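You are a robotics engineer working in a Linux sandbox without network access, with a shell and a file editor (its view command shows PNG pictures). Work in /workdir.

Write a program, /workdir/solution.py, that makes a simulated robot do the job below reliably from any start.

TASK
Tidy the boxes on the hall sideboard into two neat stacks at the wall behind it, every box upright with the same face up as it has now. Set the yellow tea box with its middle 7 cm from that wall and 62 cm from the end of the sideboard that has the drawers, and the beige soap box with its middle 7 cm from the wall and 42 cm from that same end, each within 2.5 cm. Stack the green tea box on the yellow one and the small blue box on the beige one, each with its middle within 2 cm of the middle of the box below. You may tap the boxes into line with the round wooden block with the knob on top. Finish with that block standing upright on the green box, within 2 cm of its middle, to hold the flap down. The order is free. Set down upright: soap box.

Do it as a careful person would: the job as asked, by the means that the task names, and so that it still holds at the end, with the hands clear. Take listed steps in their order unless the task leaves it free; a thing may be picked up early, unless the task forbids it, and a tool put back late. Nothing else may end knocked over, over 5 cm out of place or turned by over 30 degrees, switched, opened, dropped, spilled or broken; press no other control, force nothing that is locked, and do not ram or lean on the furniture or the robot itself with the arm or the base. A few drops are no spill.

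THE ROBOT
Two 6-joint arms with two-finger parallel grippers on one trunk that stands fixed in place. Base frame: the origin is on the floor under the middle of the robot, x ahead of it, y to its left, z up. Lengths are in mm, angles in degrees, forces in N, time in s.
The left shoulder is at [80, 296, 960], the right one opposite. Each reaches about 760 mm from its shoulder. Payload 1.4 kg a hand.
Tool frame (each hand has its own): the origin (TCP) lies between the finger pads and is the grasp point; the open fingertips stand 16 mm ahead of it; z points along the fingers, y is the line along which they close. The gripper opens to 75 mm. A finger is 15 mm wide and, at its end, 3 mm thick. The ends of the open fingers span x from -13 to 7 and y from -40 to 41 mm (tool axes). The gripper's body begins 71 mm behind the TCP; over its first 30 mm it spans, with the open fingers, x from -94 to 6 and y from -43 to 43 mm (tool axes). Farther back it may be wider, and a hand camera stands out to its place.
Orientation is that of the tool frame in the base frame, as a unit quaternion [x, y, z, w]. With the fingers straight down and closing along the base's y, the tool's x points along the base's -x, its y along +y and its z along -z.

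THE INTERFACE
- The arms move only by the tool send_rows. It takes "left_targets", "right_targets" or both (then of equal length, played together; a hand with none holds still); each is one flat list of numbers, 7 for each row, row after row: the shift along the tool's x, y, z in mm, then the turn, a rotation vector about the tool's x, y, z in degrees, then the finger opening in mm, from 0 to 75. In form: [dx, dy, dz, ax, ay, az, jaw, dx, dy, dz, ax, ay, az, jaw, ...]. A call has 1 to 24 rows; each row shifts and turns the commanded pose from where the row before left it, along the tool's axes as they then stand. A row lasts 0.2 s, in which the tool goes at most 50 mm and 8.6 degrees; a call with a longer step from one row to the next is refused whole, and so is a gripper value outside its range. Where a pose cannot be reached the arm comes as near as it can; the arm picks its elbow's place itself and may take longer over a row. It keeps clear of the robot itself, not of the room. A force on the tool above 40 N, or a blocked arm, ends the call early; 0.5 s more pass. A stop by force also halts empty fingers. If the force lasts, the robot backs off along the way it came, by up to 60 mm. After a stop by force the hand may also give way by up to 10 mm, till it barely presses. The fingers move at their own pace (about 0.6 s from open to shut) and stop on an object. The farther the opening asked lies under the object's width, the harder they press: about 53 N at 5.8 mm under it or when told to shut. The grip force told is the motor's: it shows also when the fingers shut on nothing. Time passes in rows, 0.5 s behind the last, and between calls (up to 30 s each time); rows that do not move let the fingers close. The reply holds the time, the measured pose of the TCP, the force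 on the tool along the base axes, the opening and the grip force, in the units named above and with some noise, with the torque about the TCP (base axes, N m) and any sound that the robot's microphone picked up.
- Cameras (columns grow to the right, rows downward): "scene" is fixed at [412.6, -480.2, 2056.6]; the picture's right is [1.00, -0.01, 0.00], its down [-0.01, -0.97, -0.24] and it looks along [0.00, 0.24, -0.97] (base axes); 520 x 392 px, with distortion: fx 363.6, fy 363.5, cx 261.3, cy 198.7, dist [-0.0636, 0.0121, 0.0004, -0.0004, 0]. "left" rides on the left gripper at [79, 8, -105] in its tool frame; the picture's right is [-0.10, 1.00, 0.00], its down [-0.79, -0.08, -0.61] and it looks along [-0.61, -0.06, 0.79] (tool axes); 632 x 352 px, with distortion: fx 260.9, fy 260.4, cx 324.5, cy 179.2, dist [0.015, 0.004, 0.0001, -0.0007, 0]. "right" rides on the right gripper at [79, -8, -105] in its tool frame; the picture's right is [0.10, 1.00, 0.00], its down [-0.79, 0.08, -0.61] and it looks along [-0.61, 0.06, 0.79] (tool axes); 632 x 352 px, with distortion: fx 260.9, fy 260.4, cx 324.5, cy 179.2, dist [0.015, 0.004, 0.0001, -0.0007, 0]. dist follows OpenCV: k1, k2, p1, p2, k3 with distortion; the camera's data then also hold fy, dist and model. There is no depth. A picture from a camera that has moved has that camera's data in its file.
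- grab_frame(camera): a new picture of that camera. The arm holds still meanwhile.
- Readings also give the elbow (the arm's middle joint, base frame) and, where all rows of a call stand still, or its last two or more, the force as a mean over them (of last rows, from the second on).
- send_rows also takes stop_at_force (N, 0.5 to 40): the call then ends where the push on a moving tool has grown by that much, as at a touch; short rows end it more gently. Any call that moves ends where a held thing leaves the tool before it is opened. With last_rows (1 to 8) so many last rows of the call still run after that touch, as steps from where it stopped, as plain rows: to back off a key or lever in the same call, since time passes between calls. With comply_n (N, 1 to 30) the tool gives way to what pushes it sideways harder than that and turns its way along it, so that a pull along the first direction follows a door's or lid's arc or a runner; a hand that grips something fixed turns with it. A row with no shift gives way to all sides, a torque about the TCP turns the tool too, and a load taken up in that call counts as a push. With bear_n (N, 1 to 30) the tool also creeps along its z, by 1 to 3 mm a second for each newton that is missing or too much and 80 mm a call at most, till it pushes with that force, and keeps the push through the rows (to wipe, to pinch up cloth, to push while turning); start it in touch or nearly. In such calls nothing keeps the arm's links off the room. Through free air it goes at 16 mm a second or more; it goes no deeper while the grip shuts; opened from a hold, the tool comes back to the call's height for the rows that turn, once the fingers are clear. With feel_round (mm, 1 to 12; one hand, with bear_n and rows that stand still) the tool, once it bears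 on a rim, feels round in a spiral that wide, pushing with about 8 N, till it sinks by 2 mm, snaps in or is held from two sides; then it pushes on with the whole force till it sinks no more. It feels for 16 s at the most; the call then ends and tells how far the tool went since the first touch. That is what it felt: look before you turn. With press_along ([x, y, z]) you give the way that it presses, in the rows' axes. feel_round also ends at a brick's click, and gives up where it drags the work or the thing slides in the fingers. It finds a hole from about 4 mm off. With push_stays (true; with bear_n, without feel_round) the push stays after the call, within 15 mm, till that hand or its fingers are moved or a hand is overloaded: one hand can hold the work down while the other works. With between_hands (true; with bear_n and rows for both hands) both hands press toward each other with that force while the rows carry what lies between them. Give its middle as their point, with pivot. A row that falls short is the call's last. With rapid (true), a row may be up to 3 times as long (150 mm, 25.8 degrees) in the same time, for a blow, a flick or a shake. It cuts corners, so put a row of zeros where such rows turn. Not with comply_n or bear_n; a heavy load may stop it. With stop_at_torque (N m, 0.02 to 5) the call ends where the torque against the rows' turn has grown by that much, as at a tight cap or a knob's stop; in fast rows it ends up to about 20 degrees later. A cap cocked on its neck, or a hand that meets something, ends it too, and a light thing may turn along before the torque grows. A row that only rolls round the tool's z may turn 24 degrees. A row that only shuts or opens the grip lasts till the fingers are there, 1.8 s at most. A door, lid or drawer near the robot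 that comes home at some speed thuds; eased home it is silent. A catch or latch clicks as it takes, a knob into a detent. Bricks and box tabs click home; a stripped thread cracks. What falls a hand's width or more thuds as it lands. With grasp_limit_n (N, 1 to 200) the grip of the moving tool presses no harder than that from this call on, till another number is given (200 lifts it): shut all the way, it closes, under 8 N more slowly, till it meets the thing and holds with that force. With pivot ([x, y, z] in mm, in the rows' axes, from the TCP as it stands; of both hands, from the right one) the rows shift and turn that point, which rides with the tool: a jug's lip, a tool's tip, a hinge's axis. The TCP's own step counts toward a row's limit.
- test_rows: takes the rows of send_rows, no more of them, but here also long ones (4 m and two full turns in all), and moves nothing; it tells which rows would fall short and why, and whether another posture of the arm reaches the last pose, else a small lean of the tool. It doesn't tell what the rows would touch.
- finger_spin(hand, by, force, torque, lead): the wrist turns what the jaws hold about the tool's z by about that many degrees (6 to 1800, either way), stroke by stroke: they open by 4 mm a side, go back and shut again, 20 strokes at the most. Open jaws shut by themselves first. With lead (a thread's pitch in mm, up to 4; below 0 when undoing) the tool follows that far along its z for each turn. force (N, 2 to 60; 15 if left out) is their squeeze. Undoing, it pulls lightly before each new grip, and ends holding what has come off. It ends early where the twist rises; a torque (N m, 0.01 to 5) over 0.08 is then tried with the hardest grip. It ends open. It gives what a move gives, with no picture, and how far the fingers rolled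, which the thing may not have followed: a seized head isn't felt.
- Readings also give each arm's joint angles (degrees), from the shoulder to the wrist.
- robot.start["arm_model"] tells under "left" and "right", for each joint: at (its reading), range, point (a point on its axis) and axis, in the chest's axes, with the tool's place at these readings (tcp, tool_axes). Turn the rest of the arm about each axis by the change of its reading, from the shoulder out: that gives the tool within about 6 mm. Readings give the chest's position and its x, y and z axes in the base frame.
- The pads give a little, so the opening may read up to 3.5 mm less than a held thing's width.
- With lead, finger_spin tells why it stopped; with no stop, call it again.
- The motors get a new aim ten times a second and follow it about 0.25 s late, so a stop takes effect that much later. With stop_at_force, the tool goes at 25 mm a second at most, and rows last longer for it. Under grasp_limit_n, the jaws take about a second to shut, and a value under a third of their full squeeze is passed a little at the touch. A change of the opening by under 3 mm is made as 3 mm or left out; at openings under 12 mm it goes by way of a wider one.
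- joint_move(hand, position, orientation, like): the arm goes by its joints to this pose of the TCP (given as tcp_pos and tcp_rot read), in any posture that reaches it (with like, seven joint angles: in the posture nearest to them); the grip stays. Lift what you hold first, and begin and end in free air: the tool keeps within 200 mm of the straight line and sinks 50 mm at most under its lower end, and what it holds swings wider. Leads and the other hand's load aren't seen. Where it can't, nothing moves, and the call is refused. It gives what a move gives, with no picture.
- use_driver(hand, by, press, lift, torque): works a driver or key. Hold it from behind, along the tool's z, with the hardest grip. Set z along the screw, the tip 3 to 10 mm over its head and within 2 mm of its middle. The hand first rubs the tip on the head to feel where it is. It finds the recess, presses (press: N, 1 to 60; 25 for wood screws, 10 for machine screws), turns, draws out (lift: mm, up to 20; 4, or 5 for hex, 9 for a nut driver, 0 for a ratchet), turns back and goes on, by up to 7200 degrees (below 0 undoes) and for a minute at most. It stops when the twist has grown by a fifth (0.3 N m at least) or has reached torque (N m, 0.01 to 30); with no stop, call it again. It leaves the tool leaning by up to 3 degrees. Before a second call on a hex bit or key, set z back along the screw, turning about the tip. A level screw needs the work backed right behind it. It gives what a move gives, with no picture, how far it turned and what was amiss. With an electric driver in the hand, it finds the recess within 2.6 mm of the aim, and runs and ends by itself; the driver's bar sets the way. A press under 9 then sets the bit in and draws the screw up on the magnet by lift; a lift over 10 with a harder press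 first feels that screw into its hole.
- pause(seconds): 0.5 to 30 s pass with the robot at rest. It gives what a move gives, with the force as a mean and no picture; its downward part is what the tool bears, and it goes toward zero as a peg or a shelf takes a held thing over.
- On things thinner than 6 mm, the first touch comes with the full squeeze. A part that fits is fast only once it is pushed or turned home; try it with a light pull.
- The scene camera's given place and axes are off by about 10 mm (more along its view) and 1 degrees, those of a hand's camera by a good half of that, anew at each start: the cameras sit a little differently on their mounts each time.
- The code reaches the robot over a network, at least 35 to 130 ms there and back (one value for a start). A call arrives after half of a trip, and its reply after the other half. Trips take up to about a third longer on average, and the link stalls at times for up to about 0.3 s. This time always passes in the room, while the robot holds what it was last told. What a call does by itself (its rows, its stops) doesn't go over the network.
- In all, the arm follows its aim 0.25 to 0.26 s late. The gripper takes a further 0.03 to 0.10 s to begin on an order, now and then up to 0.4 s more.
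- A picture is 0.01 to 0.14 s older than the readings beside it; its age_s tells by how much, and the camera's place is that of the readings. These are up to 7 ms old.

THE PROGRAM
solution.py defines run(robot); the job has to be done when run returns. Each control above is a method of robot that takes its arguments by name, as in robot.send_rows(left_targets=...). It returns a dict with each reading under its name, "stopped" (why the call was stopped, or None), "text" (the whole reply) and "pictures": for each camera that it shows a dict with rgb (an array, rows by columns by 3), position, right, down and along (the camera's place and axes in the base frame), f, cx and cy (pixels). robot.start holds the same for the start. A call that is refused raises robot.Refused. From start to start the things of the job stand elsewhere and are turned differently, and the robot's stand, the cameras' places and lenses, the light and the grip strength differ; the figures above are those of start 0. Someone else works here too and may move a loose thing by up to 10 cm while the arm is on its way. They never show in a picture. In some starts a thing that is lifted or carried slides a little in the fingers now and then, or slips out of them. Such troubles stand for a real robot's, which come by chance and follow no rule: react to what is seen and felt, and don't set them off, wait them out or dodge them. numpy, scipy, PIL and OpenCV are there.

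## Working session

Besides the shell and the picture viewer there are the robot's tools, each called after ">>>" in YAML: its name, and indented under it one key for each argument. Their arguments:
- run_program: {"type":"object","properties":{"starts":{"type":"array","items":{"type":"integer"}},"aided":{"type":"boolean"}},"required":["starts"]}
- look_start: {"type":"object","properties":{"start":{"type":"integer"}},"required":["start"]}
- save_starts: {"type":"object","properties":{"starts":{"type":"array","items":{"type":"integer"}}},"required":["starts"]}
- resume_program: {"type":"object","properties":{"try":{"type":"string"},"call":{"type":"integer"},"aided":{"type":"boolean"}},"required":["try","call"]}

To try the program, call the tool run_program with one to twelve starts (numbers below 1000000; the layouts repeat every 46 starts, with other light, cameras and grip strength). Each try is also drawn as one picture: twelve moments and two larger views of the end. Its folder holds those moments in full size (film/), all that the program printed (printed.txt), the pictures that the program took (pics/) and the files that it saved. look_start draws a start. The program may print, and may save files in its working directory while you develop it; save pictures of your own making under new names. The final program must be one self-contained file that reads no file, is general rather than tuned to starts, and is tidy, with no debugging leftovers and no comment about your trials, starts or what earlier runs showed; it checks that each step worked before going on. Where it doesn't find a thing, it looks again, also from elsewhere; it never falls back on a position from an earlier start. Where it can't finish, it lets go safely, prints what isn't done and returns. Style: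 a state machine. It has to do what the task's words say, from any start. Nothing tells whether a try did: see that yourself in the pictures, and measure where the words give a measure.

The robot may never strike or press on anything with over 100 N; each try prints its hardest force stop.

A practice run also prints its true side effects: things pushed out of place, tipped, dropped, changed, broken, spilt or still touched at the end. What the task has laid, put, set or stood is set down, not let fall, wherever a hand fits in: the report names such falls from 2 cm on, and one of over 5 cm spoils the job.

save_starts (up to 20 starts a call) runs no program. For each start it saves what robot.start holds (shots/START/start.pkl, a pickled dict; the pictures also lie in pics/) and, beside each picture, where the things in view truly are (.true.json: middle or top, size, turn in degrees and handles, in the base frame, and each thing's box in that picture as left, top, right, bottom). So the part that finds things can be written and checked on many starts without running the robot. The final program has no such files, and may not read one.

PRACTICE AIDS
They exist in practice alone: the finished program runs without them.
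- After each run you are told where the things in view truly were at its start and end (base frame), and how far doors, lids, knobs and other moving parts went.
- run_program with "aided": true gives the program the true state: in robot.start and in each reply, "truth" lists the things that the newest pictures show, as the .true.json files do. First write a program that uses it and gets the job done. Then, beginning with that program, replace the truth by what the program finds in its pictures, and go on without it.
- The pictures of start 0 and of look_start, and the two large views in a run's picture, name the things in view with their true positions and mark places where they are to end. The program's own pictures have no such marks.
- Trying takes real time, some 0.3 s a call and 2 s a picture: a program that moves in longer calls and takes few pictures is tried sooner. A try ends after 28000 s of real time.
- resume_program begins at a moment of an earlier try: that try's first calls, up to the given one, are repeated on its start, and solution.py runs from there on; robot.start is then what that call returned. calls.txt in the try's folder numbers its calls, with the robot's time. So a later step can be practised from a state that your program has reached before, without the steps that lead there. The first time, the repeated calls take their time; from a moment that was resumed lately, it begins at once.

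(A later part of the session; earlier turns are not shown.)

```bash
cd /workdir && cat src/40_planner*
```

```text
# -------------------------------------------------------------------- planning

HOVER = 18.0        # a carried thing stays this high above what it passes
DETOUR = 6.0        # the cost that is worth one more pick and place


def crowding(gap, wanted=10.0):
    """A cost that grows as a gap falls short of the wanted one."""
    return 3 * (np.clip(wanted - gap, 0, wanted) / wanted) ** 2


@dataclass
class Grips:
    """Tool poses in a thing's axes, each with three straight ways out and a cost."""
    tools: np.ndarray
    leads: np.ndarray
    cost: np.ndarray

    def __getitem__(self, which):
        return Grips(self.tools[which], self.leads[which], self.cost[which])

    @classmethod
    def at(cls, thing, tools):
        back = -tools[:, :3, 2]
        level = np.cross(Z, tools[:, :3, 1])
        ways = np.stack([back, Z + 0.3 * level, 0.4 * Z + level], 1)
        ways /= norm(ways, axis=2, keepdims=True)
        lengths = np.arange(40.0, 141.0, 10.0)
        fingers = apply(tools, hand_balls(0.0)[:24, :3])
        gaps = thing.shape_distance(fingers[:, None, None]
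                                    + ways[:, :, None, None] * lengths[:, None, None]).min(3)
        leads = ways * lengths[np.minimum((gaps < 20).sum(2), len(lengths) - 1)][..., None]
        pad = apply(tools, np.array([[-3.0, 0, 6]]))[:, 0]
        bite = np.minimum(thing.size[2] - pad[:, 2], thing.half[0] + pad[:, 0])
        hand = hand_balls(thing.opening)
        gap = (thing.shape_distance(apply(tools, hand[:, :3])) - hand[:, 3]).min(1)
        grips = cls(tools, leads, np.where(gap > 1, crowding(gap, 6), np.inf))
        grips.cost += (np.exp((12 - bite) / 4) + thing.squeeze / 12 * (tools[:, 0, 3] / 35) ** 2
                       + (yaw_of(tools) / 10) ** 2 + crowding(grips.pitch(), 42))
        return grips

    @classmethod
    def of(cls, thing, skews=(0.0,)):
        """All sound grips; a skewed one turns the thing a little as it shuts."""
        pitches = np.r_[0:36:3, 36:91:6]
        pitch, back, height, skew = np.array(list(itertools.product(
            pitches, thing.backs, thing.heights, skews)), float).T
        grips = cls.at(thing, pointing(np.c_[-back, 0 * back, height], skew, pitch))
        return grips[np.isfinite(grips.cost)]

    def pitch(self):
        return np.degrees(np.arcsin(np.clip(-self.tools[:, 2, 2], -1, 1))).round()

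    def shortlist(self, cost, each):
        """Indices of the cheapest few grips of each pitch, the cheapest first."""
        order = np.argsort(cost)[:np.isfinite(cost).sum()]
        pitch = self.pitch()[order]
        return order[np.tril(pitch == pitch[:, None]).sum(1) <= each]


@dataclass
class Stance:
    """How a hand takes or leaves a thing: the thing's pose, the tool's and its way out."""
    pose: np.ndarray
    tool: np.ndarray
    lead: np.ndarray

    def outside(self):
        return shift(self.lead) @ self.tool


@dataclass
class Move:
    arm: Kinematics
    thing: Thing
    pick: Stance
    put: Stance
    cost: float
    way: np.ndarray = None

    def grip(self):
        return inv(self.pick.pose) @ self.pick.tool

    def swept(self):
        """Centres and radii of the balls that the hand and the thing pass through."""
        poses = np.concatenate([line(a, b, 30) for a, b in
                                zip([self.pick.pose, *self.way], [*self.way, self.put.pose])])
        tools = np.concatenate([poses @ self.grip()] + [line(stance.tool, stance.outside(), 30)
                                                        for stance in (self.pick, self.put)])
        centres, radii = self.arm.balls(tools, self.thing.opening)
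        skin = apply(poses, self.thing.skin()).reshape(-1, 3)
        centres = np.vstack([*centres, skin])
        radii = np.r_[np.tile(radii, len(tools)), np.full(len(skin), 6.0)]
        low = centres[:, 2] - radii < TOP + 130
        return centres[low], radii[low]


class Planner:
    """Chooses the next pick and place, and the ways there."""

    def __init__(self, room, things, arms, ignored=()):
        self.room, self.things, self.arms, self.ignored = room, things, arms, ignored

    def others(self, thing=None):
        return [t for t in self.things
                if t is not thing and t.pose is not None and t not in self.ignored]

    def loose(self):
        return [t for t in self.others() if not self.room.in_place(t)]

    def fixtures(self, arm):
        return [self.room] + [a for a in self.arms if a is not arm]

    def rate(self, arm, tools, opening, things, cargo=None):
        """The cost of each of several series of tool poses; cargo is points in tool axes."""
        cost = arm.strain(tools).max(1)
        able = np.isfinite(cost)
        centres, radii = arm.balls(tools[able], opening)
        for obstacle in self.fixtures(arm) + things:
            gap = (obstacle.distance(centres) - radii).min((1, 2), initial=np.inf)
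            if cargo is not None and obstacle in things:
                load = obstacle.distance(apply(tools[able], cargo))
                gap = np.minimum(gap, load.min((1, 2), initial=np.inf) - 6)
            cost[able] += np.where(gap < 0, np.inf, crowding(gap))
        return cost

    def stances(self, arm, thing, poses, grips, things):
        """For each pose of the thing and each grip the least cost, and a maker of that stance."""
        turned = poses[:, None] @ spin(2, thing.spins)
        tools = turned[:, None] @ grips.tools[:, None]
        leads = np.einsum("psij,gkj->pgski", turned[..., :3, :3], grips.leads)
        costs = arm.strain(tools)[..., None] + np.zeros(3)
        able = np.isfinite(costs)
        offsets = leads[able][:, None] * np.array([0, 0, 0.5, 1])[:, None]
        offsets[:, 1] = HOVER * Z
        trials = shift(offsets) @ tools[np.nonzero(able)[:3]][:, None]
        costs[able] = self.rate(arm, trials, thing.opening, things)
        costs += (0, 0.7, 1.5)

        def stance(p, g):
            s, k = np.unravel_index(costs[p, g].argmin(), costs.shape[2:])
            return Stance(turned[p, s], tools[p, g, s], leads[p, g, s, k])
        return costs.min((2, 3)), stance

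    def goals(self, thing):
        """Poses at the thing's goal and their costs; some of its tolerance may buy reach."""
        if thing.support is None:
            short, yaw = np.array([(4, 0), (8, 0), (12, 0), (16, 0), (12, 10), (12, -10),
                                   (16, 10), (16, -10), (16, 20), (16, -20)], float).T
            short = np.maximum(short, self.setback())
        else:
            short = np.array([0.0, 4.0, 8.0, 11.0])
            yaw = yaw_of(thing.support.pose) if self.room.in_place(thing.support) else 0.0
        cost = (short / 8) ** 2 + (0 if thing.support else 0.8 * abs(yaw))
        return standing(self.room.goal(thing) - short[:, None] * X, yaw), cost

    def setback(self):
        """How much farther from the wall the stacks must stand for the block to get on top."""
        block = self.things[-1]
        knob = self.room.goal(block) + (block.heights[0] + HOVER) * Z
        for setback in (4.0, 8.0, 12.0):
            knob[0] = self.room.wall - FROM_WALL - setback
            tools = pointing(knob, np.array(block.spins), 12 if setback < 10 else 0)
            if any(np.isfinite(arm.strain(tools)).any() for arm in self.arms):
                return setback
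        return 16.0

    def moves(self, thing, grips, targets, target_cost, each):
        """The cheapest moves of the thing to each of the targets, the cheapest first."""
        found = []
        for arm in self.arms:
            cost, pick = self.stances(arm, thing, thing.pose[None], grips, self.others(thing))
            cost = cost[0] + grips.cost
            chosen = grips.shortlist(cost, each)
            total, put = self.stances(arm, thing, targets, grips[chosen], self.others(thing))
            total += cost[chosen] + target_cost[:, None]
            found += [Move(arm, thing, pick(0, chosen[g]), put(p, g), total[p, g])
                      for p in range(len(targets))
                      for g in grips[chosen].shortlist(total[p], 1)[:3]]
        return sorted(found, key=lambda move: move.cost)

    def deliveries(self, thing):
        return self.moves(thing, Grips.of(thing), *self.goals(thing), each=12)

    def parkings(self, thing, spots, cost):
        return self.moves(thing, Grips.of(thing, thing.skews), spots, cost, each=2)

    def free_spots(self, thing, kept_clear=()):
        """Poses on the sideboard clear of the other things and of some moves, and their costs."""
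        room = self.room
        x, y = np.meshgrid(np.arange(room.wall - DEPTH + thing.half[0] + 20, room.wall - 150, 25),
                           np.arange(room.end - LENGTH + 100, room.end - 80, 30))
        places = np.c_[x.ravel(), y.ravel(), np.full(x.size, TOP)]
        skin = thing.skin() + places[:, None]
        gap = np.min([t.distance(skin).min(1) for t in self.others(thing)], 0, initial=500)
        for centres, radii in (move.swept() for move in kept_clear):
            gap = np.minimum(gap, (thing.shape_distance(centres - places[:, None]) - radii).min(1))
        cost = (crowding(gap, 50) + norm(places - place_of(thing.pose), axis=1) / 90
                + norm(places - room.goal(thing), axis=1) / 150)
        for other in self.loose():
            if other is not thing and other.support is None:
                aside = abs(places[:, 1] - room.goal(other)[1]) - thing.half[1]
                cost += crowding(aside - 40, 40)
        return standing(places[gap > 18]), cost[gap > 18]

    def handy_spots(self, thing, kept_clear=()):
        """The best free spots, their costs, and the least cost of going on from any to the goal."""
        spots, cost = self.free_spots(thing, kept_clear)
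        grips = Grips.of(thing)
        goals, goal_cost = self.goals(thing)
        placed = [t for t in self.others(thing) if self.room.in_place(t)]
        onward = np.full(len(spots), 50.0)
        for arm in self.arms:
            put = self.stances(arm, thing, goals, grips, placed)[0] + goal_cost[:, None]
            put = put.min(0) + grips.cost
            chosen = grips.shortlist(put, 1)[:5]
            pick = self.stances(arm, thing, spots, grips[chosen], self.others(thing))[0]
            onward = np.minimum(onward, (pick + put[chosen]).min(1, initial=np.inf))
        best = np.argsort(cost + onward)[:50]
        return spots[best], (cost + onward)[best], onward.min(initial=50.0)

    def route(self, arm, thing, grip, start, end):
        """The cheapest way to carry a thing, as its poses, and the cost; low ways are cheap.

        The way ends above the goal; the pose before that is short of the stack.
        """
        lifted, above = place_of(start), place_of(end) + HOVER * Z
        gate = above - end[:3, 0] * (thing.size[0] + 25) * (end[2, 3] > TOP + 10)
        yaws = yaw_of(start) + wrap(yaw_of(end) - yaw_of(start)) * np.array([0, 1])
        ways = []
        for height, dx, dy, turned in itertools.product(
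                (0, 75, 105, 150), (0, -60, 60, -120, 120), (0, -70, 70), (0.5, 0, 1)):
            level = max(TOP + HOVER + height, lifted[2])
            via = (lifted + gate)[:2] / 2 + (dx, dy)
            ways.append([(*lifted, yaws[0]), (*lifted[:2], level, yaws[0]),
                         (*via, level, np.interp(turned, (0, 1), yaws)),
                         (*gate[:2], max(level, gate[2]), yaws[1]),
                         (*gate, yaws[1]), (*above, yaws[1])])
        ways = np.array(ways)
        legs = norm(np.diff(ways[..., :3], axis=1), axis=2)
        drop = (ways[:, 1:, 2] + ways[:, :-1, 2]) / 2 - TOP
        prices = (legs * (1 + drop / 25)).sum(1) / 500
        best = (None, np.inf)
        for i in np.argsort(prices.round(3), kind="stable"):
            if prices[i] > best[1]:
                break
            points = np.vstack([np.linspace(a, b, int(norm((b - a) * (1, 1, 1, 2)) / 14) + 2)
                                for a, b in zip(ways[i], ways[i, 1:])])
            tools = standing(points[:, :3], points[:, 3]) @ grip
            cost = prices[i] + self.rate(arm, tools[None], thing.waist, self.others(thing),
                                         apply(inv(grip), thing.skin()))[0]
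            if cost < best[1]:
                best = (standing(ways[i, :, :3], ways[i, :, 3]), cost)
        return best

    def transit(self, arm, start, end, opening):
        """Joint angles along a clear way of the empty hand between two tool poses, or None."""
        obstacles = self.fixtures(arm) + self.others()
        best = (None, np.inf)
        for rise, back in ((0, 0), (40, 0), (20, 60), (80, 0), (80, 60), (130, 0), (130, 100)):
            for first, last in ((0, 1), (1, 0), (1, 1)) if rise else ((0, 0),):
                offset = np.array([-back, 0, rise])
                leave = line(start, shift(first * offset) @ start)
                arrive = line(shift(last * offset) @ end, end)
                if not np.isfinite(arm.strain(np.r_[leave[2:], arrive])).all():
                    continue
                leave, arrive = arm.joints_for(leave), arm.joints_for(arrive)
                joints = np.r_[leave, np.linspace(leave[-1], arrive[0], 30), arrive]
                centres, radii = arm.balls(arm.tool_at(joints), opening)
                gaps = np.min([(o.distance(centres) - radii).min(1) for o in obstacles], 0)
                cost = crowding(gaps, 30).sum() / 3 + (rise + back) * (first + last) / 150
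                if gaps.min() > min(4, gaps[0] - 1, gaps[-1] - 1) and cost < best[1]:
                    best = (joints, cost)
        return best[0]

    def workable(self, moves):
        """The best of the first few moves that have clear ways."""
        best = None
        for move in moves[:12]:
            if best and move.cost > best.cost - 2:
                break
            arm, thing, pick = move.arm, move.thing, move.pick
            move.way, price = self.route(arm, thing, move.grip(),
                                         shift(HOVER * Z) @ pick.pose, move.put.pose)
            move.cost += price
            if move.cost < (best.cost if best else np.inf) and self.transit(
                    arm, arm.tool_at(arm.home), pick.outside(), thing.opening) is not None:
                best = move
        return best

    def unhindered(self, options):
        """The best move if no loose thing were in the way."""
        planner = Planner(self.room, self.things, self.arms, ignored=self.loose())
        return planner.workable(options(planner))

    def arrange(self, options, kept_clear=()):
        """The best of some moves or, if that pays, one that clears the way for them."""
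        move = self.workable(options(self))
        ideal = self.unhindered(options)
        if ideal is None or len(kept_clear) > 1 or move and move.cost < ideal.cost + DETOUR:
            return move
        kept_clear = (*kept_clear, ideal)
        centres, radii = ideal.swept()
        gaps = {t: (t.distance(centres) - radii).min() for t in self.loose()
                if all(t is not m.thing for m in kept_clear)}
        for thing in sorted(gaps, key=gaps.get):
            if gaps[thing] < 8:
                spots, cost, _ = self.handy_spots(thing, kept_clear)
                aside = self.arrange(lambda p: p.parkings(thing, spots, cost), kept_clear)
                if aside:
                    return aside
        return move

    def next_move(self):
        """A move that puts a thing in place or that makes this possible, or None."""
        for thing in self.loose():
            if thing.support and not self.room.in_place(thing.support):
                continue
            ideal = self.unhindered(lambda p: p.deliveries(thing))
            spots, cost, onward = self.handy_spots(thing)
            move = None
            if (ideal.cost if ideal else 50) > onward + DETOUR + 2:
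                move = self.arrange(lambda p: p.parkings(thing, spots, cost))
            move = move or self.arrange(lambda p: p.deliveries(thing))
            if move:
                return move
        return None
```

```bash
cd /workdir && cat src/50_vision* src/60_scene*
```

```text
# ------------------------------------------------- fitting outlines to a picture

class View:
    """A picture, its lens and its edges."""
    DIRECTIONS = 12

    def __init__(self, picture):
        self.lens = picture
        u, _, v = np.linalg.svd(np.array([picture[k] for k in ("right", "down", "along")]).T)
        self.pose = shift(picture["position"])
        self.pose[:3, :3] = u @ v
        rgb = cv2.GaussianBlur(np.asarray(picture["rgb"], np.float32), (0, 0), 0.7)
        self.rows, self.columns = rgb.shape[:2]
        r, g, b = np.moveaxis(np.log(rgb + 8), 2, 0)
        self.colour = np.dstack([r - g, b - g, (r + g + b) / 3])
        r, g, b = np.moveaxis(rgb / 255, 2, 0)
        self.light = (r + g + b) / 3
        level = cv2.GaussianBlur(self.light, (0, 0), 4)[..., None] + 0.15
        tones = np.dstack([2 * (r - g), 1.5 * (b - g), self.light])
        self.dx = cv2.Sobel(tones, -1, 1, 0, scale=1 / 8) / level
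        self.dy = cv2.Sobel(tones, -1, 0, 1, scale=1 / 8) / level
        self.edge_distance = self.distances_to_edges()

    def distances_to_edges(self):
        """For each direction, how far each pixel is from an edge that runs so."""
        a = (self.dx ** 2 - self.dy ** 2).sum(2)
        b = 2 * (self.dx * self.dy).sum(2)
        angle, size = np.arctan2(b, a) / 2, 2000 * np.hypot(a, b) ** 0.5
        edges = cv2.Canny((size * np.cos(angle)).astype(np.int16),
                          (size * np.sin(angle)).astype(np.int16), 40, 80, L2gradient=True) > 0
        runs = [edges & (abs(np.cos(angle - k * np.pi / self.DIRECTIONS)) > 0.966)
                for k in range(self.DIRECTIONS)]
        return np.stack([cv2.distanceTransform((~run).astype(np.uint8), cv2.DIST_L2, 3)
                         for run in runs])

    def project(self, points, camera):
        lens = self.lens
        k1, k2, p1, p2, k3 = lens.get("dist", np.zeros(5))
        local = (points - place_of(camera)) @ camera[:3, :3]
        x, y = (np.clip(local[..., i] / np.maximum(local[..., 2], 1), -2, 2) for i in (0, 1))
        r = x * x + y * y
        gain = 1 + r * (k1 + r * (k2 + r * k3))
        x, y = (x * gain + 2 * p1 * x * y + p2 * (r + 2 * x * x),
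                y * gain + 2 * p2 * x * y + p1 * (r + 2 * y * y))
        return np.stack([lens["f"] * x + lens["cx"],
                         lens.get("fy", lens["f"]) * y + lens["cy"]], -1)

    def inside(self, pixels, border=2):
        return ((pixels > border) & (pixels < (self.columns - 1 - border,
                                               self.rows - 1 - border))).all(-1)

    @staticmethod
    def sample(image, pixels):
        """The image at a table of pixels."""
        return cv2.remap(image, pixels.astype(np.float32), None, cv2.INTER_LINEAR,
                         borderMode=cv2.BORDER_REPLICATE)

    def nearest_edges(self, pixels, normals, reach):
        """How far along each normal a like edge lies, and how clear it is (0 to 1)."""
        steps = np.arange(-reach - 1, reach + 2)
        probes = pixels[:, None] + normals[:, None] * steps[:, None]
        dx, dy = self.sample(self.dx, probes), self.sample(self.dy, probes)
        nx, ny = normals.T[..., None, None]
        power = np.maximum(norm(dx * nx + dy * ny, axis=2) - norm(dy * nx - dx * ny, axis=2), 0)
        before, at, after = power[:, :-2], power[:, 1:-1], power[:, 2:]
        merit = (np.minimum(at, 0.08) * ((at >= before) & (at > after))
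                 * np.exp(-0.5 * (steps[1:-1] / reach) ** 2))
        best = np.arange(len(pixels)), merit.argmax(1)
        a, b, c = before[best], at[best], after[best]
        fine = np.clip(0.5 * (a - c) / np.minimum(a - 2 * b + c, -1e-9), -0.5, 0.5)
        return steps[best[1] + 1] + fine, np.clip((b - 0.012) / 0.03, 0, 1) * (merit[best] > 0)


@dataclass
class Body:
    """Solids at a pose. Each column of spread is a twist by which the pose may be off."""
    solids: list
    pose: np.ndarray
    spread: np.ndarray = field(default_factory=lambda: np.zeros((6, 0)))

    def hides(self, eye, points, grow):
        back = inv(self.pose)
        eye, points = apply(back, eye[None])[0], apply(back, points)
        return np.any([solid.hides(eye, points, grow) for solid in self.solids], 0)


def spread_of(*sigmas):
    """Independent doubts about x, y, z and the turns about them."""
    return np.diag(np.array(sigmas, float))[:, np.nonzero(sigmas)[0]]


@dataclass
class Fit:
    """The outcome of a fit; the lists begin with the camera, the counts with the first body."""
    score: float
    poses: list
    steps: list
    covariances: list
    found: np.ndarray
    sought: np.ndarray

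    def share(self, index):
        """The part of a body's visible outline that lies on edges of the picture."""
        return self.found[index] / (self.sought[index] + 3)


class Outlines:
    """Moves a camera and some bodies, within their doubts, till the outlines fit a view."""
    TRUST = 0.15    # neighbouring edge points err alike, so each counts for less than one

    def __init__(self, view, camera, bodies, screens=(), spacing=5):
        self.view, self.movers, self.screens = view, [camera, *bodies], list(screens)
        self.spacing = spacing
        cuts = np.cumsum([0] + [mover.spread.shape[1] for mover in self.movers])
        self.slots = [slice(a, b) for a, b in zip(cuts, cuts[1:])]
        self.size = cuts[-1]

    def poses(self, state):
        return [nudge(m.pose, m.spread @ state[slot]) for m, slot in zip(self.movers, self.slots)]

    def edge_points(self, camera, bodies, spacing):
        """Points on the visible edges, their directions and the bodies that own them."""
        eye, parts = place_of(camera), []
        for index, body in enumerate(bodies):
            local_eye = apply(inv(body.pose), eye[None])[0]
            ends = apply(body.pose, np.vstack([s.visible_edges(local_eye) for s in body.solids]))
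            runs = ends[:, 1] - ends[:, 0]
            counts = (norm(runs, axis=1) * self.view.lens["f"] / spacing
                      / np.maximum(norm(ends.mean(1) - eye, axis=1), 100))
            marks = np.r_[0, np.cumsum(counts)]
            ticks = np.arange(0.5, marks[-1])
            edge = np.searchsorted(marks, ticks) - 1
            points = ends[edge, 0] + runs[edge] * ((ticks - marks[edge]) / counts[edge])[:, None]
            parts.append(np.c_[points, runs[edge], np.full(len(edge), index)])
        rows = np.vstack(parts)
        rows = rows[self.view.inside(self.view.project(rows[:, :3], camera))
                    & ((rows[:, :3] - eye) @ camera[:3, 2] > 30)]
        for body, grow in [(b, -0.5) for b in bodies] + [(s, 2.0) for s in self.screens]:
            rows = rows[~body.hides(eye, rows[:, :3], grow)]
        return rows[:, :3], rows[:, 3:6], rows[:, 6].astype(int)

    def linearise(self, state, spacing):
        """Owners, pixels and normals of the edge points, and how the state moves the pixels."""
        camera, *poses = self.poses(state)
        bodies = [Body(mover.solids, pose) for mover, pose in zip(self.movers[1:], poses)]
        points, runs, owners = self.edge_points(camera, bodies, spacing)
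        pixels = self.view.project(points, camera)
        slope = 10 * np.stack([self.view.project(points + axis / 10, camera) - pixels
                               for axis in np.eye(3)], -1)
        normals = np.einsum("nij,nj->ni", slope, runs)[:, ::-1] * (-1, 1)
        normals /= norm(normals, axis=1)[:, None] + 1e-9
        blocks = []
        for index, (mover, pose) in enumerate(zip(self.movers, [camera, *poses])):
            turn = np.radians(np.cross((points - place_of(pose))[:, None], slope))
            sign = (owners == index - 1)[:, None, None] if index else -1
            blocks.append(sign * np.concatenate([slope, turn], -1) @ mover.spread)
        return owners, pixels, normals, np.concatenate(blocks, -1)

    def search(self):
        """Promising states, found by ever closer random trials."""
        view, random = self.view, np.random.default_rng(0)
        owners, pixels, normals, motion = self.linearise(np.zeros(self.size), 2 * self.spacing)
        if len(pixels) < 4:
            return []
        angles = np.arctan2(normals[:, 1], normals[:, 0])
        lanes = np.round(angles * view.DIRECTIONS / np.pi).astype(int) % view.DIRECTIONS
        weights = 1 / np.sqrt(np.bincount(owners)[owners] + 10.0)
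        motion = motion.reshape(-1, self.size)
        gains, modes = np.linalg.eigh(motion.T @ motion / len(pixels))
        gains = np.sqrt(np.maximum(gains, 1e-9))
        trials = np.vstack([np.zeros(self.size), 1.2 * random.normal(size=(3000, self.size))])
        for blur in np.geomspace(np.clip(norm(gains) / 3, 2.5, 12), 2, 5):
            moved = np.round(pixels + (trials @ motion.T).reshape(len(trials), -1, 2)).astype(int)
            gaps = view.edge_distance[lanes, np.clip(moved[..., 1], 0, view.rows - 1),
                                      np.clip(moved[..., 0], 0, view.columns - 1)]
            merit = (np.where(view.inside(moved, 0), np.exp(-gaps / blur), 0.25) @ weights
                     / weights.sum() - 0.002 * (trials ** 2).sum(1))
            rest, seeds = trials[np.argsort(-merit)[:600]], []
            while len(rest) and len(seeds) < 40:
                seeds.append(rest[0])
                rest = rest[norm((rest - rest[0]) @ modes * gains, axis=1) > blur]
            jitter = random.normal(size=(50 * len(seeds), self.size))
            trials = np.vstack([seeds, np.repeat(seeds, 50, 0)
                                + jitter * np.minimum(0.7 * blur / gains, 0.6) @ modes.T])
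        return seeds

    def refine(self, state):
        """Pull the outlines from a state onto the nearest edges."""
        for reach in (8, 5, 3, 2, 2):
            owners, pixels, normals, motion = self.linearise(state, self.spacing)
            if len(pixels) < 6:
                return None
            motion = np.einsum("ni,nij->nj", normals, motion)
            offsets, clarity = self.view.nearest_edges(pixels, normals, reach)
            step = np.zeros(self.size)
            for _ in range(6):
                misfit = (offsets - motion @ step) / (0.4 * reach)
                weights = clarity / (1 + misfit ** 2) ** 2 / (reach / 2) ** 2
                gain = motion.T @ (weights[:, None] * motion)
                step = np.linalg.solve(gain + np.eye(self.size),
                                       motion.T @ (weights * offsets) - state)
            state = state + step
        hits = clarity * (abs(offsets - motion @ step) < 1.2)
        covariance = inv(self.TRUST * gain + np.eye(self.size))
        count = len(self.movers) - 1
        return Fit(hits.sum() / (len(hits) + 10) - 0.002 * state @ state, self.poses(state),
                   [state[slot] for slot in self.slots],
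                   [covariance[slot, slot] for slot in self.slots],
                   np.bincount(owners, hits, count), np.bincount(owners, None, count))

    def fit(self, tries=5):
        """The best fit, or None if hardly anything is in view."""
        fits = [self.refine(state) for state in self.search()[:tries]]
        return max(filter(None, fits), key=lambda fit: fit.score, default=None)


# ------------------------------------------------------------- the scene camera

BOARD = [Solid(corners((-DEPTH, -LENGTH, -0.1), (-2, 0, 0)))]


def board_of(room):
    return Body(BOARD, shift((room.wall, room.end, TOP)))


class Overview:
    """What the scene camera shows. Its first picture fixes the room and the camera's pose."""
    CELL = 3.0
    PROOF = 0.55
    COLOUR_DOUBT = np.array([0.16, 0.3, 0.25])

    def __init__(self, view, screens):
        self.view, self.screens, self.camera = view, screens, view.pose
        self.room = self.find_sideboard()

    def plan_view(self, low, high, level):
        """A grid of points at one level, their colours, and which of them are in the picture."""
        x, y = np.meshgrid(*(np.arange(a, b, self.CELL) for a, b in zip(low, high)), indexing="ij")
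        points = np.dstack([x, y, np.full(x.shape, level)])
        pixels = self.view.project(points, self.camera)
        return points, self.view.sample(self.view.colour, pixels), self.view.inside(pixels)

    def find_sideboard(self):
        """The rectangle that is redder than what lies round it, or None."""
        points, colour, seen = self.plan_view((100, -1200), (1100, 1200), TOP)
        redness = cv2.GaussianBlur(colour[..., 0] - colour[..., 1], (0, 0), 3)
        cells = int(DEPTH / self.CELL), int(LENGTH / self.CELL)
        merit = 0
        for axis in (0, 1):
            size = (cells[1], 1) if axis == 0 else (1, cells[0])
            rise = cv2.boxFilter(np.gradient(redness, axis=axis) * seen, -1, size, normalize=False)
            merit += np.roll(rise, cells[axis] // 2, axis) - np.roll(rise, -cells[axis] // 2, axis)
        middle = points[np.unravel_index(merit.argmax(), merit.shape)]
        board = board_of(Room(middle[0] + DEPTH / 2, middle[1] + LENGTH / 2))
        board.spread = spread_of(15, 15, 0, 0, 0, 0)
        camera = Body([], self.camera, spread_of(8, 8, 25, 1.2, 1.2, 1.2))
        fit = Outlines(self.view, camera, [board], self.screens, spacing=3).fit()
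        if fit is None or fit.score < 0.3:
            return None
        self.camera = fit.poses[0]
        return Room(*place_of(fit.poses[1])[:2])

    def board_view(self, level):
        room = self.room
        return self.plan_view((room.wall - DEPTH - 30, room.end - LENGTH),
                              (room.wall + 15, room.end), level)

    def likeness(self, thing, colour):
        """How well colours match the thing's top, from 0 to 1."""
        _, board, seen = self.board_view(TOP)
        off = (colour - np.median(board[seen], 0) - thing.colour) / self.COLOUR_DOUBT
        return (1 / (1 + ((off ** 2).sum(-1) / 4) ** 2)).astype(np.float32)

    def candidates(self, thing, level):
        """Poses at which a patch of the thing's colour and size lies, the best first."""
        points, colour, seen = self.board_view(level + thing.face_height)
        likeness = self.likeness(thing, colour) * seen
        cells = np.arange(-26, 27) * self.CELL
        grid = np.dstack([*np.meshgrid(cells, cells, indexing="ij"),
                          np.full((len(cells),) * 2, thing.face_height - 15)])
        yaws, maps = np.arange(0, 180, 10 if thing.cornered else 180), []
        for yaw in yaws:
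            gap = thing.shape_distance(grid @ spin(2, yaw)[:3, :3])
            inner, ring = gap < 0, (gap > 3) & (gap < 12)
            maps.append(cv2.filter2D(likeness, -1, inner / inner.sum() - 0.7 * ring / ring.sum()))
        merit, turn = np.max(maps, 0), np.argmax(maps, 0)
        poses = []
        while len(poses) < 4 and merit.max() > 0.15:
            best = np.unravel_index(merit.argmax(), merit.shape)
            poses.append(standing((*points[best][:2], level), yaws[turn[best]]))
            merit[norm(points - points[best], axis=2) < 30] = 0
        return poses

    def check(self, thing, pose, others):
        """Fit the thing near a pose: the fitted pose, and the proof (None if it is hidden)."""
        screens = self.screens + [Body(t.solids, t.pose) for t in others]
        body = Body(thing.solids, pose, spread_of(4, 4, 0, 0, 0, 5))
        points = apply(pose, thing.face())
        shown = ~np.any([s.hides(place_of(self.camera), points, 3) for s in screens], 0)
        shown &= self.view.inside(self.view.project(points, self.camera))
        fit = Outlines(self.view, Body([], self.camera), [body], screens, spacing=1.5).fit(tries=2)
        if fit is None or shown.mean() < 0.2:
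            return pose, None
        pixels = self.view.project(apply(fit.poses[1], thing.face()[shown]), self.camera)
        likeness = self.likeness(thing, self.view.sample(self.view.colour, pixels[None]))
        return fit.poses[1], float(np.sqrt(likeness.mean() * fit.share(0)))

    def find(self, thing, others):
        """The thing's pose on the sideboard or on another thing, or None."""
        best = (None, self.PROOF)
        for below in [None] + [t for t in others if t is thing.support]:
            for pose in self.candidates(thing, below.height() if below else TOP):
                foot = place_of(pose)[None]
                if apply(pose, thing.skin())[:, 0].max() > self.room.wall + 6:
                    continue
                if below and below.distance(foot)[0] > 3:
                    continue
                if any(t.distance(foot + 20 * Z)[0] < 5 for t in others):
                    continue
                pose, proof = self.check(thing, pose, others)
                if (proof or 0) > best[1]:
                    best = (pose, proof)
        return best[0]
```

```bash
cd /workdir && cat src/70_arm* src/80_machine*; cat dev/wrap.py build.py replay.py
```

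```text
# --------------------------------------------------------- moving and looking

# The tip and the heel of an open finger, as the hand camera sees them, in tool axes.
FINGER_MARKS = np.array([(4.0, 39.7, 14.0), (6.0, 65.0, -62.0)])
PALM = Solid(corners((-94, -52, -90), (8, 52, -60)))


class Interrupted(Exception):
    """A motion was stopped before its end."""


def read_pose(reply, name):
    pose = shift(reply[f"{name}_tcp_pos"])
    pose[:3, :3] = Rotation.from_quat(reply[f"{name}_tcp_rot"]).as_matrix()
    return pose


class Arm(Kinematics):
    """One arm of the robot with its gripper and its camera."""
    DRIFT = np.r_[np.full(6, 0.1), np.full(3, 0.7), np.full(3, 0.3), np.zeros(6)]

    def __init__(self, robot, name):
        camera = View(robot.start["pictures"][name]).pose
        super().__init__(name, inv(read_pose(robot.start, name)) @ camera)
        self.robot = robot
        self.read(robot.start)
        self.command = self.joints
        self.opening = 75.0

    def read(self, reply):
        self.joints = self.inverse(read_pose(reply, self.name))[0]
        self.width = reply[f"{self.name}_grip_width"]

    def tool(self):
        return self.tool_at(self.joints)

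    def send(self, aims, **options):
        """Play the rows that lead through some joint angles."""
        for first in range(0, len(aims), 24):
            poses = self.chain(np.array([self.command, *aims[first:first + 24]]))[2]
            rows = [[*twist_between(np.eye(4), step), self.opening]
                    for step in inv(poses[:-1]) @ poses[1:]]
            reply = self.robot.send_rows(**{f"{self.name}_targets": np.ravel(rows).tolist()},
                                         **options)
            self.read(reply)
            self.command = aims[first + len(rows) - 1]
            if reply["stopped"] or "out of reach" in reply["text"]:
                self.command = self.joints
            if reply["stopped"]:
                raise Interrupted(reply["stopped"])

    def follow(self, legs, pace, steady=False):
        """Go along legs of joint angles at `pace` mm a row, easing in and out of each.

        A steady motion keeps the lead that the command has over the soft joints.
        """
        aims = []
        for leg in legs:
            poses = self.chain(leg)[2]
            steps = [twist_between(a, b) for a, b in zip(poses, poses[1:])]
            marks = np.cumsum([0] + [max(norm(s[:3]), 6 * norm(s[3:])) + 1e-6 for s in steps])
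            if marks[-1] > 0.5:
                speeds = np.ones(int(marks[-1] / pace) + 2)
                speeds[[0, -1]] = 0.5
                ticks = np.cumsum(speeds) / speeds.sum() * marks[-1]
                aims += list(np.array([np.interp(ticks, marks, joint) for joint in leg.T]).T)
        if aims:
            kept = np.ones(len(aims)) if steady else np.linspace(1, 0, len(aims) + 1)[1:]
            self.send(np.array(aims) + kept[:, None] * (self.command - self.joints))

    def move(self, tools, pace=20, steady=False):
        """Go in straight lines through tool poses."""
        legs = [self.joints_for(line(a, b)) for a, b in zip([self.tool(), *tools], tools)]
        self.follow(legs, pace, steady)

    def settle(self, tool, tolerance=(2.0, 2.0, 2.0)):
        """Take up what the soft joints fall short of a pose, along the tool's axes."""
        for _ in range(3):
            off = twist_between(np.eye(4), inv(tool) @ self.tool())
            if (abs(off[:3]) < tolerance).all() and norm(off[3:]) < 1.5:
                return
            self.move([tool], pace=8, steady=True)

    def set_opening(self, opening, **options):
        self.opening = float(opening)
        self.send([self.command] * 2, **options)

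    def finger_screen(self, tool):
        fingers = [Solid([(x, side * (self.width / 2 + y), z) for z, back, thick in FINGER
                          for x in (back, 7) for y in (0, thick)]) for side in (-1, 1)]
        return Body(fingers + [PALM], tool)

    def screen(self):
        """The hand and the forearm, which hide things from the other cameras."""
        centres, radii = self.balls(self.tool(), self.width)
        points = centres[:, None] + 0.75 * radii[:, None, None] * corners((-1,) * 3, (1,) * 3)
        parts = np.split(points, [36, len(points) - 5])
        return Body([Solid(part.reshape(-1, 3)) for part in parts], np.eye(4))

    def picture(self):
        view = View(self.robot.grab_frame(camera=self.name)["pictures"][self.name])
        self.joints = self.inverse(view.pose @ inv(self.mount))[0]
        return view

    def slope(self, function):
        """How a function of the errors changes with each of them."""
        base = function(self.errors)
        return np.array([(function(self.errors + 0.01 * unit) - base) / 0.01
                         for unit in np.eye(len(self.errors))]).T

    def find_fingers(self, view):
        """Learn how the camera sits from the open fingers, seen against the bright wall."""
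        marks = np.vstack([FINGER_MARKS * (1, -1, 1), FINGER_MARKS])

        def expected(errors):
            return view.project(marks, nudge(self.mount, errors[12:])).ravel()
        dark = view.light < 0.55 * np.median(view.light[view.rows // 2:])
        _, labels = cv2.connectedComponents(
            cv2.morphologyEx(dark.astype(np.uint8), cv2.MORPH_OPEN, np.ones((3, 3))))
        seen = []
        for side in (-1, 1):
            column, row = view.project(np.array([6, side * 48, -35]), self.mount).astype(int)
            pixels = np.argwhere(labels == labels[row, column])[:, ::-1]
            pixels = pixels[abs(pixels - (column, row)).max(1) < 110]
            outward = side * pixels[:, 0]
            near = pixels[abs(pixels[:, 0] - column) < 75]
            seen += [near[near[:, 1] < near[:, 1].min() + 5].mean(0),
                     pixels[outward > outward.max() - 4].mean(0)]
        slope = self.slope(expected)
        noise = np.diag(np.tile([1.0, 1.0, 4.0, 4.0], 2) ** 2)
        off = np.ravel(seen) - expected(self.errors)
        weight = inv(slope @ self.covariance @ slope.T + noise)
        if off @ weight @ off > 40:
            return False
        gain = self.covariance @ slope.T @ weight
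        self.errors = self.errors + gain @ off
        self.covariance = self.covariance - gain @ slope @ self.covariance
        return True

    def locate(self, view, room, things, held=None, sought=None):
        """Correct the arm's errors and the things' poses by a view.

        Gives, for each thing in view, the share of its outline that was found.
        """
        self.covariance = self.covariance + np.diag(self.DRIFT ** 2)
        root = np.linalg.cholesky(self.covariance)
        pose = self.camera_at(self.joints)
        slope = self.slope(lambda errors: twist_between(pose, self.camera_at(self.joints, errors)))
        bodies = [Body(t.solids, t.pose, spread_of(1.5, 1.5, 0, 0, 0, 1.5) * (1 + (t is sought)))
                  for t in things]
        screens = [self.finger_screen(self.tool())]
        if held:
            screens.append(Body(held.solids, held.pose))
        fit = Outlines(view, Body([], pose, slope @ root), bodies + [board_of(room)], screens).fit()
        if fit is None or fit.score < 0.35:
            return {}
        self.errors = self.errors + root @ fit.steps[0]
        self.covariance = root @ fit.covariances[0] @ root.T
        shares = {t: fit.share(i) for i, t in enumerate(things) if fit.sought[i] > 15}
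        for thing, pose in zip(things, fit.poses[1:]):
            if shares.get(thing, 0) > 0.45:
                thing.pose = pose
        return shares

    def locate_held(self, view, thing, grip, doubt):
        """The tool's pose in the axes of the thing that it holds, or None if that isn't seen."""
        pose = inv(grip)
        turns = np.c_[Y * 0.8, X * 0.2, Z * 0.2, pose[:3, 2] * 0.4] * doubt
        spread = np.c_[spread_of(doubt, 1, doubt, 0, 0, 0),
                       np.r_[np.cross(np.radians(turns.T), place_of(pose)).T, turns]]
        fit = Outlines(view, Body([], nudge(self.mount, self.errors[12:])),
                       [Body(thing.solids, pose, spread)], [self.finger_screen(np.eye(4))]).fit()
        return inv(fit.poses[1]) if fit and fit.score > 0.4 else None


# ------------------------------------------------------------ the state machine

class State(Enum):
    UNFOLD = auto()
    SURVEY = auto()
    CALIBRATE = auto()
    CHOOSE = auto()
    APPROACH = auto()
    GRASP = auto()
    LIFT = auto()
    CARRY = auto()
    SET_DOWN = auto()
    RELEASE = auto()
    WITHDRAW = auto()
    VERIFY = auto()
    GIVE_UP = auto()
    DONE = auto()


class Job:
    """Each state is the method of its name, which gives the next state."""
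    MOST_MOVES = 22

    def __init__(self, robot):
        self.robot = robot
        self.arms = [Arm(robot, "left"), Arm(robot, "right")]
        self.things = things_of_the_job()
        self.overview = self.room = self.planner = None
        self.calibrated = False
        self.moves_tried = 0
        self.move = None        # the pick and place in hand
        self.grip = None        # the tool's pose in the axes of the held thing

    def run(self):
        state = State.UNFOLD
        while state is not State.DONE:
            state = getattr(self, state.name.lower())()

    # Helpers

    @property
    def arm(self):
        return self.move.arm

    @property
    def thing(self):
        return self.move.thing

    def known(self, but=None):
        return [t for t in self.things if t.pose is not None and t is not but]

    def travel(self, arm, tool):
        """Take an empty hand to a pose; False if there is no clear way."""
        way = self.planner.transit(arm, arm.tool(), tool, arm.opening)
        if way is not None:
            arm.follow([way], pace=36)
        return way is not None

    def go_home(self, arm):
        if not self.travel(arm, arm.tool_at(arm.home)):
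            arm.follow([np.linspace(arm.joints, arm.home, 30)], pace=20)

    def look(self, arm, sought=None):
        return arm.locate(arm.picture(), self.room, self.known(), sought=sought)

    def look_from_above(self):
        view = View(self.robot.grab_frame(camera="scene")["pictures"]["scene"])
        screens = [arm.screen() for arm in self.arms]
        if self.room is None:
            self.overview = Overview(view, screens)
            self.room = self.overview.room
        self.overview.view, self.overview.screens = view, screens

    def covered(self, thing):
        """Whether another thing stands on this one."""
        return any(t.pose[2, 3] > TOP + 20 and thing.distance(place_of(t.pose)[None])[0] < 5
                   for t in self.known(thing))

    def holds(self):
        return -6 < self.arm.width - self.thing.waist < 14

    def look_at_load(self, doubt):
        """Measure how the thing sits in the fingers; False if it isn't seen there."""
        arm, thing = self.arm, self.thing
        view = arm.picture()
        grip = arm.locate_held(view, thing, self.grip, doubt)
        if grip is not None:
            self.grip = grip
        thing.pose = arm.tool() @ inv(self.grip)
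        arm.locate(view, self.room, self.known(thing), held=thing)
        thing.pose = arm.tool() @ inv(self.grip)
        return grip is not None

    # States

    def unfold(self):
        for arm in self.arms:
            arm.move([shift(max(1000 - arm.tool()[2, 3], 0) * Z) @ arm.tool()], pace=30)
            arm.follow([np.linspace(arm.joints, arm.home, 30)], pace=36)
        return State.SURVEY

    def survey(self):
        self.look_from_above()
        self.planner = Planner(self.room, self.things, self.arms)
        for thing in reversed(self.known()):
            if not self.covered(thing):
                pose, proof = self.overview.check(thing, thing.pose, self.known(thing))
                if proof is not None:
                    thing.pose = pose if proof > Overview.PROOF else None
        for thing in sorted(self.things, key=lambda t: -norm(t.colour[:2])):
            if thing.pose is None:
                thing.pose = self.overview.find(thing, self.known())
        if len(self.known()) < len(self.things):
            return State.GIVE_UP
        return State.CHOOSE if self.calibrated else State.CALIBRATE

    def calibrate(self):
        for arm in self.arms:
            view = arm.picture()
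            arm.find_fingers(view)
            arm.locate(view, self.room, self.known())
            nearest = sorted(self.known(), key=lambda t: abs(t.middle()[1] - arm.shoulder[1]))
            target = np.mean([t.middle() for t in nearest[:2]], 0)
            for distance, yaw, pitch in ((130, -15, 62), (60, 25, 42)):
                tool = (standing((*target[:2], TOP + 175), arm.side * yaw)
                        @ pointing(-distance * X, 0, pitch))
                if self.travel(arm, tool):
                    self.look(arm)
            self.go_home(arm)
        self.calibrated = True
        return State.SURVEY

    def choose(self):
        if all(self.room.in_place(t) for t in self.things):
            return State.VERIFY
        self.moves_tried += 1
        self.move = self.planner.next_move() if self.moves_tried <= self.MOST_MOVES else None
        return State.APPROACH if self.move else State.GIVE_UP

    def pick_tool(self, share=0.0):
        """The tool's pose for the grip, or that share of the way out, by the thing's last pose."""
        pick = self.move.pick
        spun = wrap(yaw_of(self.thing.pose) - yaw_of(pick.pose), 180)
        pose = standing(place_of(self.thing.pose), yaw_of(pick.pose) + spun * self.thing.cornered)
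        return pose @ inv(pick.pose) @ shift(share * pick.lead) @ pick.tool

    def approach(self):
        arm, thing = self.arm, self.thing
        arm.opening = thing.opening
        if not self.travel(arm, self.pick_tool(1)):
            return State.WITHDRAW
        mouth = 1 - 12 / norm(self.move.pick.lead)
        for _ in range(3):
            before = place_of(thing.pose)
            if self.look(arm, thing).get(thing, 0) < 0.4:
                return State.WITHDRAW
            there = norm(place_of(arm.tool()) - place_of(self.pick_tool(mouth))) < 6
            if there and norm(place_of(thing.pose) - before) < 3:
                return State.GRASP
            arm.move([self.pick_tool(mouth)], pace=10, steady=True)
        return State.WITHDRAW

    def grasp(self):
        arm, thing = self.arm, self.thing
        arm.settle(self.pick_tool(1 - 12 / norm(self.move.pick.lead)), (5, 1.5, 6))
        arm.move([self.pick_tool()], pace=12, steady=True)
        self.look(arm, thing)
        arm.settle(self.pick_tool(), (3, 2, 3))
        planned = self.move.grip()
        self.grip = planned @ inv(self.pick_tool()) @ arm.tool()
        self.grip = spin(2, -yaw_of(self.grip)) @ self.grip
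        self.grip[1, 3] = 0.0
        arm.set_opening(0, grasp_limit_n=thing.squeeze)
        return State.LIFT if self.holds() else State.RELEASE

    def lift(self):
        arm = self.arm
        lifted = shift(HOVER * Z) @ arm.tool()
        arm.move([lifted], pace=8)
        self.look_at_load(doubt=5)
        if not self.holds():
            return State.RELEASE
        return State.CARRY

    def carry(self):
        arm, thing, move = self.arm, self.thing, self.move
        start = standing(place_of(thing.pose), yaw_of(thing.pose))
        way, _ = self.planner.route(arm, thing, self.grip, start, move.put.pose)
        way = move.way if way is None else way
        arm.move(way[:-1] @ self.grip)
        self.look_at_load(doubt=3)
        if norm(way[-1] - way[-2]) > 1:
            arm.settle(way[-2] @ self.grip, (4, 4, 4))
            arm.move([way[-1] @ self.grip], pace=16, steady=True)
            self.look_at_load(doubt=3)
        return State.SET_DOWN if self.holds() else State.RELEASE

    def set_down(self):
        arm, pose = self.arm, self.move.put.pose
        tool = pose @ self.grip
        arm.settle(shift(0.7 * HOVER * Z) @ tool, (4, 1.5, 3))
        for _ in range(3):
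            arm.move([shift(-2 * Z) @ tool], pace=6, steady=True)
            if arm.tool()[2, 3] < tool[2, 3] + 1.5:
                break
        self.thing.pose = arm.tool() @ inv(self.grip)
        self.thing.pose = standing((*place_of(self.thing.pose)[:2], pose[2, 3]),
                                   yaw_of(self.thing.pose))
        return State.RELEASE

    def release(self):
        arm = self.arm
        arm.set_opening(self.thing.opening)
        stance = min(self.move.pick, self.move.put,
                     key=lambda s: norm(place_of(s.tool) - place_of(arm.tool())))
        arm.move([shift(stance.lead) @ arm.tool()], pace=12, steady=True)
        self.grip = None
        self.look(arm, self.thing)
        return State.WITHDRAW

    def withdraw(self):
        self.go_home(self.arm)
        return State.SURVEY

    def verify(self):
        return State.DONE

    def give_up(self):
        print("Not done:", ", ".join(t.name for t in self.things if not self.room.in_place(t)))
        return State.DONE


def run(robot):
    Job(robot).run()


# ======================= development wrapper =======================
import pickle as _pk, sys as _sys, time as _time, traceback as _tb
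_NAMES={'laun':0,'dye ':1,'camo':2,'mint':3,'grat':4}
_SHORT=['soap','blue','yell','gree','bloc']
class _Rec:
    def __init__(s,robot):
        s.corner=None;s.fits=None;s._r=robot;s.start=robot.start;s.Refused=robot.Refused;s.log=[('start',{},dict(robot.start))];s.truth={};s.clock=0;s.see(robot.start);s.last={}
    def see(s,r):
        for t in r.get('truth',None) or []:
            if t['name'][:4] in _NAMES: s.truth[_NAMES[t['name'][:4]]]=t
            if 'drawer' in t['name'] and s.corner is None: s.corner=np.array([t['centre'][0]+285,t['centre'][1]+260,0])
        s.clock=r.get('clock',s.clock)
    def __getattr__(s,n):
        f=getattr(s._r,n)
        def g(**k):
            r=f(**k);s.log.append((n,k,dict(r)));s.see(r)
            if 'clock' in r: s.last=r
            return r
        return g
def _instrument(robot,out):
    np.set_printoptions(precision=1,suppress=True,linewidth=200)
    J=Job(robot);brief=[]
    def P(*a): print(f'[{len(robot.log)-1:3d} {robot.clock:5.1f}]',*a,file=out)
    def err(t):
        k=J.things.index(t);T=robot.truth.get(k)
        if T is None or t.pose is None or robot.corner is None: return ''
        off=np.array([J.room.wall,J.room.end,0])-robot.corner
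        return f"e{t.middle()-off-np.array(T['centre'])} y{wrap(yaw_of(t.pose)-T['yaw'],180)*t.cornered:.0f} tilt {tilt_of(t.pose):.0f}/{T['tilt']}"
    nm=lambda t:_SHORT[J.things.index(t)]
    def wrapm(cls,name,after):
        f=getattr(cls,name);f=getattr(f,'_f',f)
        def g(self,*a,**k):
            r=f(self,*a,**k);after(self,r,a,k);return r
        g._f=f;setattr(cls,name,g)
    last={}
    wrapm(Outlines,'fit',lambda s,r,a,k:last.update(fit=r,o=s))
    def sc(): return f"sc{last['fit'].score:.2f} n{last['fit'].sought.sum()}" if last['fit'] else 'nofit'
    def keep(tag): 
        if getattr(robot,'fits',None) is not None: robot.fits.append((len(robot.log)-1,tag,last['o'],last['fit']))
    wrapm(Arm,'locate',lambda s,r,a,k:(keep('loc'),P('   loc',s.name[0],sc(),' '.join(f'{nm(t)}{v:.2f}' for t,v in r.items()),err(k['sought']) if k.get('sought') else (err(k['held']) if k.get('held') else s.errors))))
    wrapm(Arm,'locate_held',lambda s,r,a,k:(keep('held'),P('   held',sc(),None if r is None else twist_between(a[2],r))))
    wrapm(Arm,'find_fingers',lambda s,r,a,k:P('   fingers',r,s.errors[12:]))
    wrapm(Overview,'check',lambda s,r,a,k:(keep('chk'),P('   chk',nm(a[0]),r[1] and round(r[1],2),place_of(r[0])) if (r[1] or 0)<.7 else 0))
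    def sent(s,r,a,k):
        e=twist_between(s.chain(s.command)[2],s.chain(s.joints)[2]);L=robot.last
        P('   go',s.name[0],len(a[0]),place_of(s.tool()),'err',e[:3],'F',L.get(s.name+'_contact_force'),'w',s.width,L.get(s.name+'_grip_force'),*[l for l in L['text'].split('\n') if any(w in l for w in('reach','sound','clear','thud','heard'))])
    wrapm(Arm,'send',sent)
    for st in State:
        n=st.name.lower()
        if n=='done': continue
        def after(s,r,a,k,n=n):
            x=''
            if n=='choose' and r is State.APPROACH:
                m=s.move;g=m.grip();x=f"{nm(m.thing)}:{m.arm.name[0]} p{np.degrees(np.arcsin(-g[2,2])):.0f} b{abs(g[0,3]):.0f} h{g[2,3]:.0f} s{yaw_of(g):.0f} {place_of(m.pick.pose)}>{place_of(m.put.pose)} z{m.way[2][2,3]-TOP:.0f} c{m.cost:.0f}";brief.append(nm(m.thing)+('*' if norm(place_of(m.put.pose)-s.room.goal(m.thing))>20 else ''))
            if n=='survey': x=' | '.join(f'{nm(t)} '+(err(t) or str(place_of(t.pose)) if t.pose is not None else 'NONE') for t in s.things)
            if (n,r.name) not in _USUAL: brief.append(f'({n}>{r.name}@{len(robot.log)-1})')
            P(n.upper(),'->',r.name,x)
        wrapm(Job,n,after)
    return J,brief
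_USUAL={('unfold','SURVEY'),('survey','CALIBRATE'),('calibrate','SURVEY'),('survey','CHOOSE'),('choose','APPROACH'),('approach','GRASP'),('grasp','LIFT'),('lift','CARRY'),('carry','SET_DOWN'),('set_down','RELEASE'),('release','WITHDRAW'),('withdraw','SURVEY'),('choose','VERIFY'),('verify','DONE')}
def run(robot):
    R=_Rec(robot);out=open('out.txt','w');J,brief=_instrument(R,out)
    try: J.run()
    except Exception:
        _tb.print_exc(file=out);brief.append(_tb.format_exc()[-300:])
    out.close();print(' '.join(brief),f't={R.clock}')
    for n,k,r in R.log:
        if r.get('pictures'): r['pictures']={c:{**p,'rgb':cv2.imencode('.png',np.asarray(p['rgb']))[1]} for c,p in r['pictures'].items()}
    _pk.dump(R.log,open('log.pkl','wb'))
import sys,glob
src=''.join(open(f).read() for f in sorted(glob.glob('/workdir/src/*.py'))).rstrip()+'\n'
open('/workdir/main.py','w').write(src)
if len(sys.argv)>1:
    open('/workdir/solution.py','w').write(src+(open('/workdir/dev/'+sys.argv[1]+'.py').read() if sys.argv[1]!='final' else ''))
"""replay a logged try through the current code; rp(dir, upto) -> job, recorder"""
import sys,pickle,io
import solution as S
from solution import *
from PIL import Image
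def load(d):
    log=pickle.load(open(f'/workdir/runs/{d}/log.pkl','rb'))
    for n,k,r in log:
        for c,p in (r.get('pictures') or {}).items(): p['rgb']=cv2.imdecode(p['rgb'],1)
    return log
class End(BaseException): pass
class Fake:
    class Refused(Exception): pass
    def __init__(s,log,upto): s.log=log;s.start=log[0][2];s.i=0;s.upto=min(upto,len(log)-1)
    def __getattr__(s,n):
        def g(**k):
            s.i+=1
            if s.i>s.upto or s.log[s.i][0]!=n or k.get('camera')!=s.log[s.i][1].get('camera'): raise End()
            return s.log[s.i][2]
        return g
def rp(d,upto=10**6,out=None):
    R=S._Rec(Fake(load(d),upto));R.fits=[];J,b=S._instrument(R,out or io.StringIO())
    try: J.run()
    except End: pass
    return J,R
def draw(o,fit,scale=1,crop=None):
    v=o.view;im=cv2.resize(np.asarray(v.lens['rgb']),None,fx=scale,fy=scale,interpolation=cv2.INTER_CUBIC)
    for poses,col in (([m.pose for m in o.movers],(0,255,255)),(fit.poses if fit else None,(255,0,255))):
        if poses is None: continue
        P=o.edge_points(poses[0],[Body(m.solids,p) for m,p in zip(o.movers[1:],poses[1:])],4/scale if col[0] else 8/scale)[0]
        u=np.round((v.project(P,poses[0])+.5)*scale-.5).astype(int);im[u[:,1],u[:,0]]=col
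        if col[0]: im[np.minimum(u[:,1]+1,im.shape[0]-1),u[:,0]]=col
    return im
def sheet(ims,out='/workdir/pics/a.png',cols=2):
    h=max(i.shape[0] for i in ims);w=max(i.shape[1] for i in ims);M=np.zeros((h*-(-len(ims)//cols),w*cols,3),np.uint8)
    for k,i in enumerate(ims): M[k//cols*h:,k%cols*w:][:i.shape[0],:i.shape[1]]=i
    Image.fromarray(M).save(out)
if __name__=='__main__':
    want=sys.argv[2:];J,R=rp(sys.argv[1],max(int(w.split(':')[0]) for w in want));ims=[]
    for w in want:
        c,*tag=w.split(':');F=[f for f in R.fits if f[0]==int(c) and (not tag or f[1]==tag[0])]
        if F: im=draw(*F[0][2:]);cv2.putText(im,w,(5,im.shape[0]-8),0,.6,(255,0,0),2);ims.append(im)
    sheet(ims)
```

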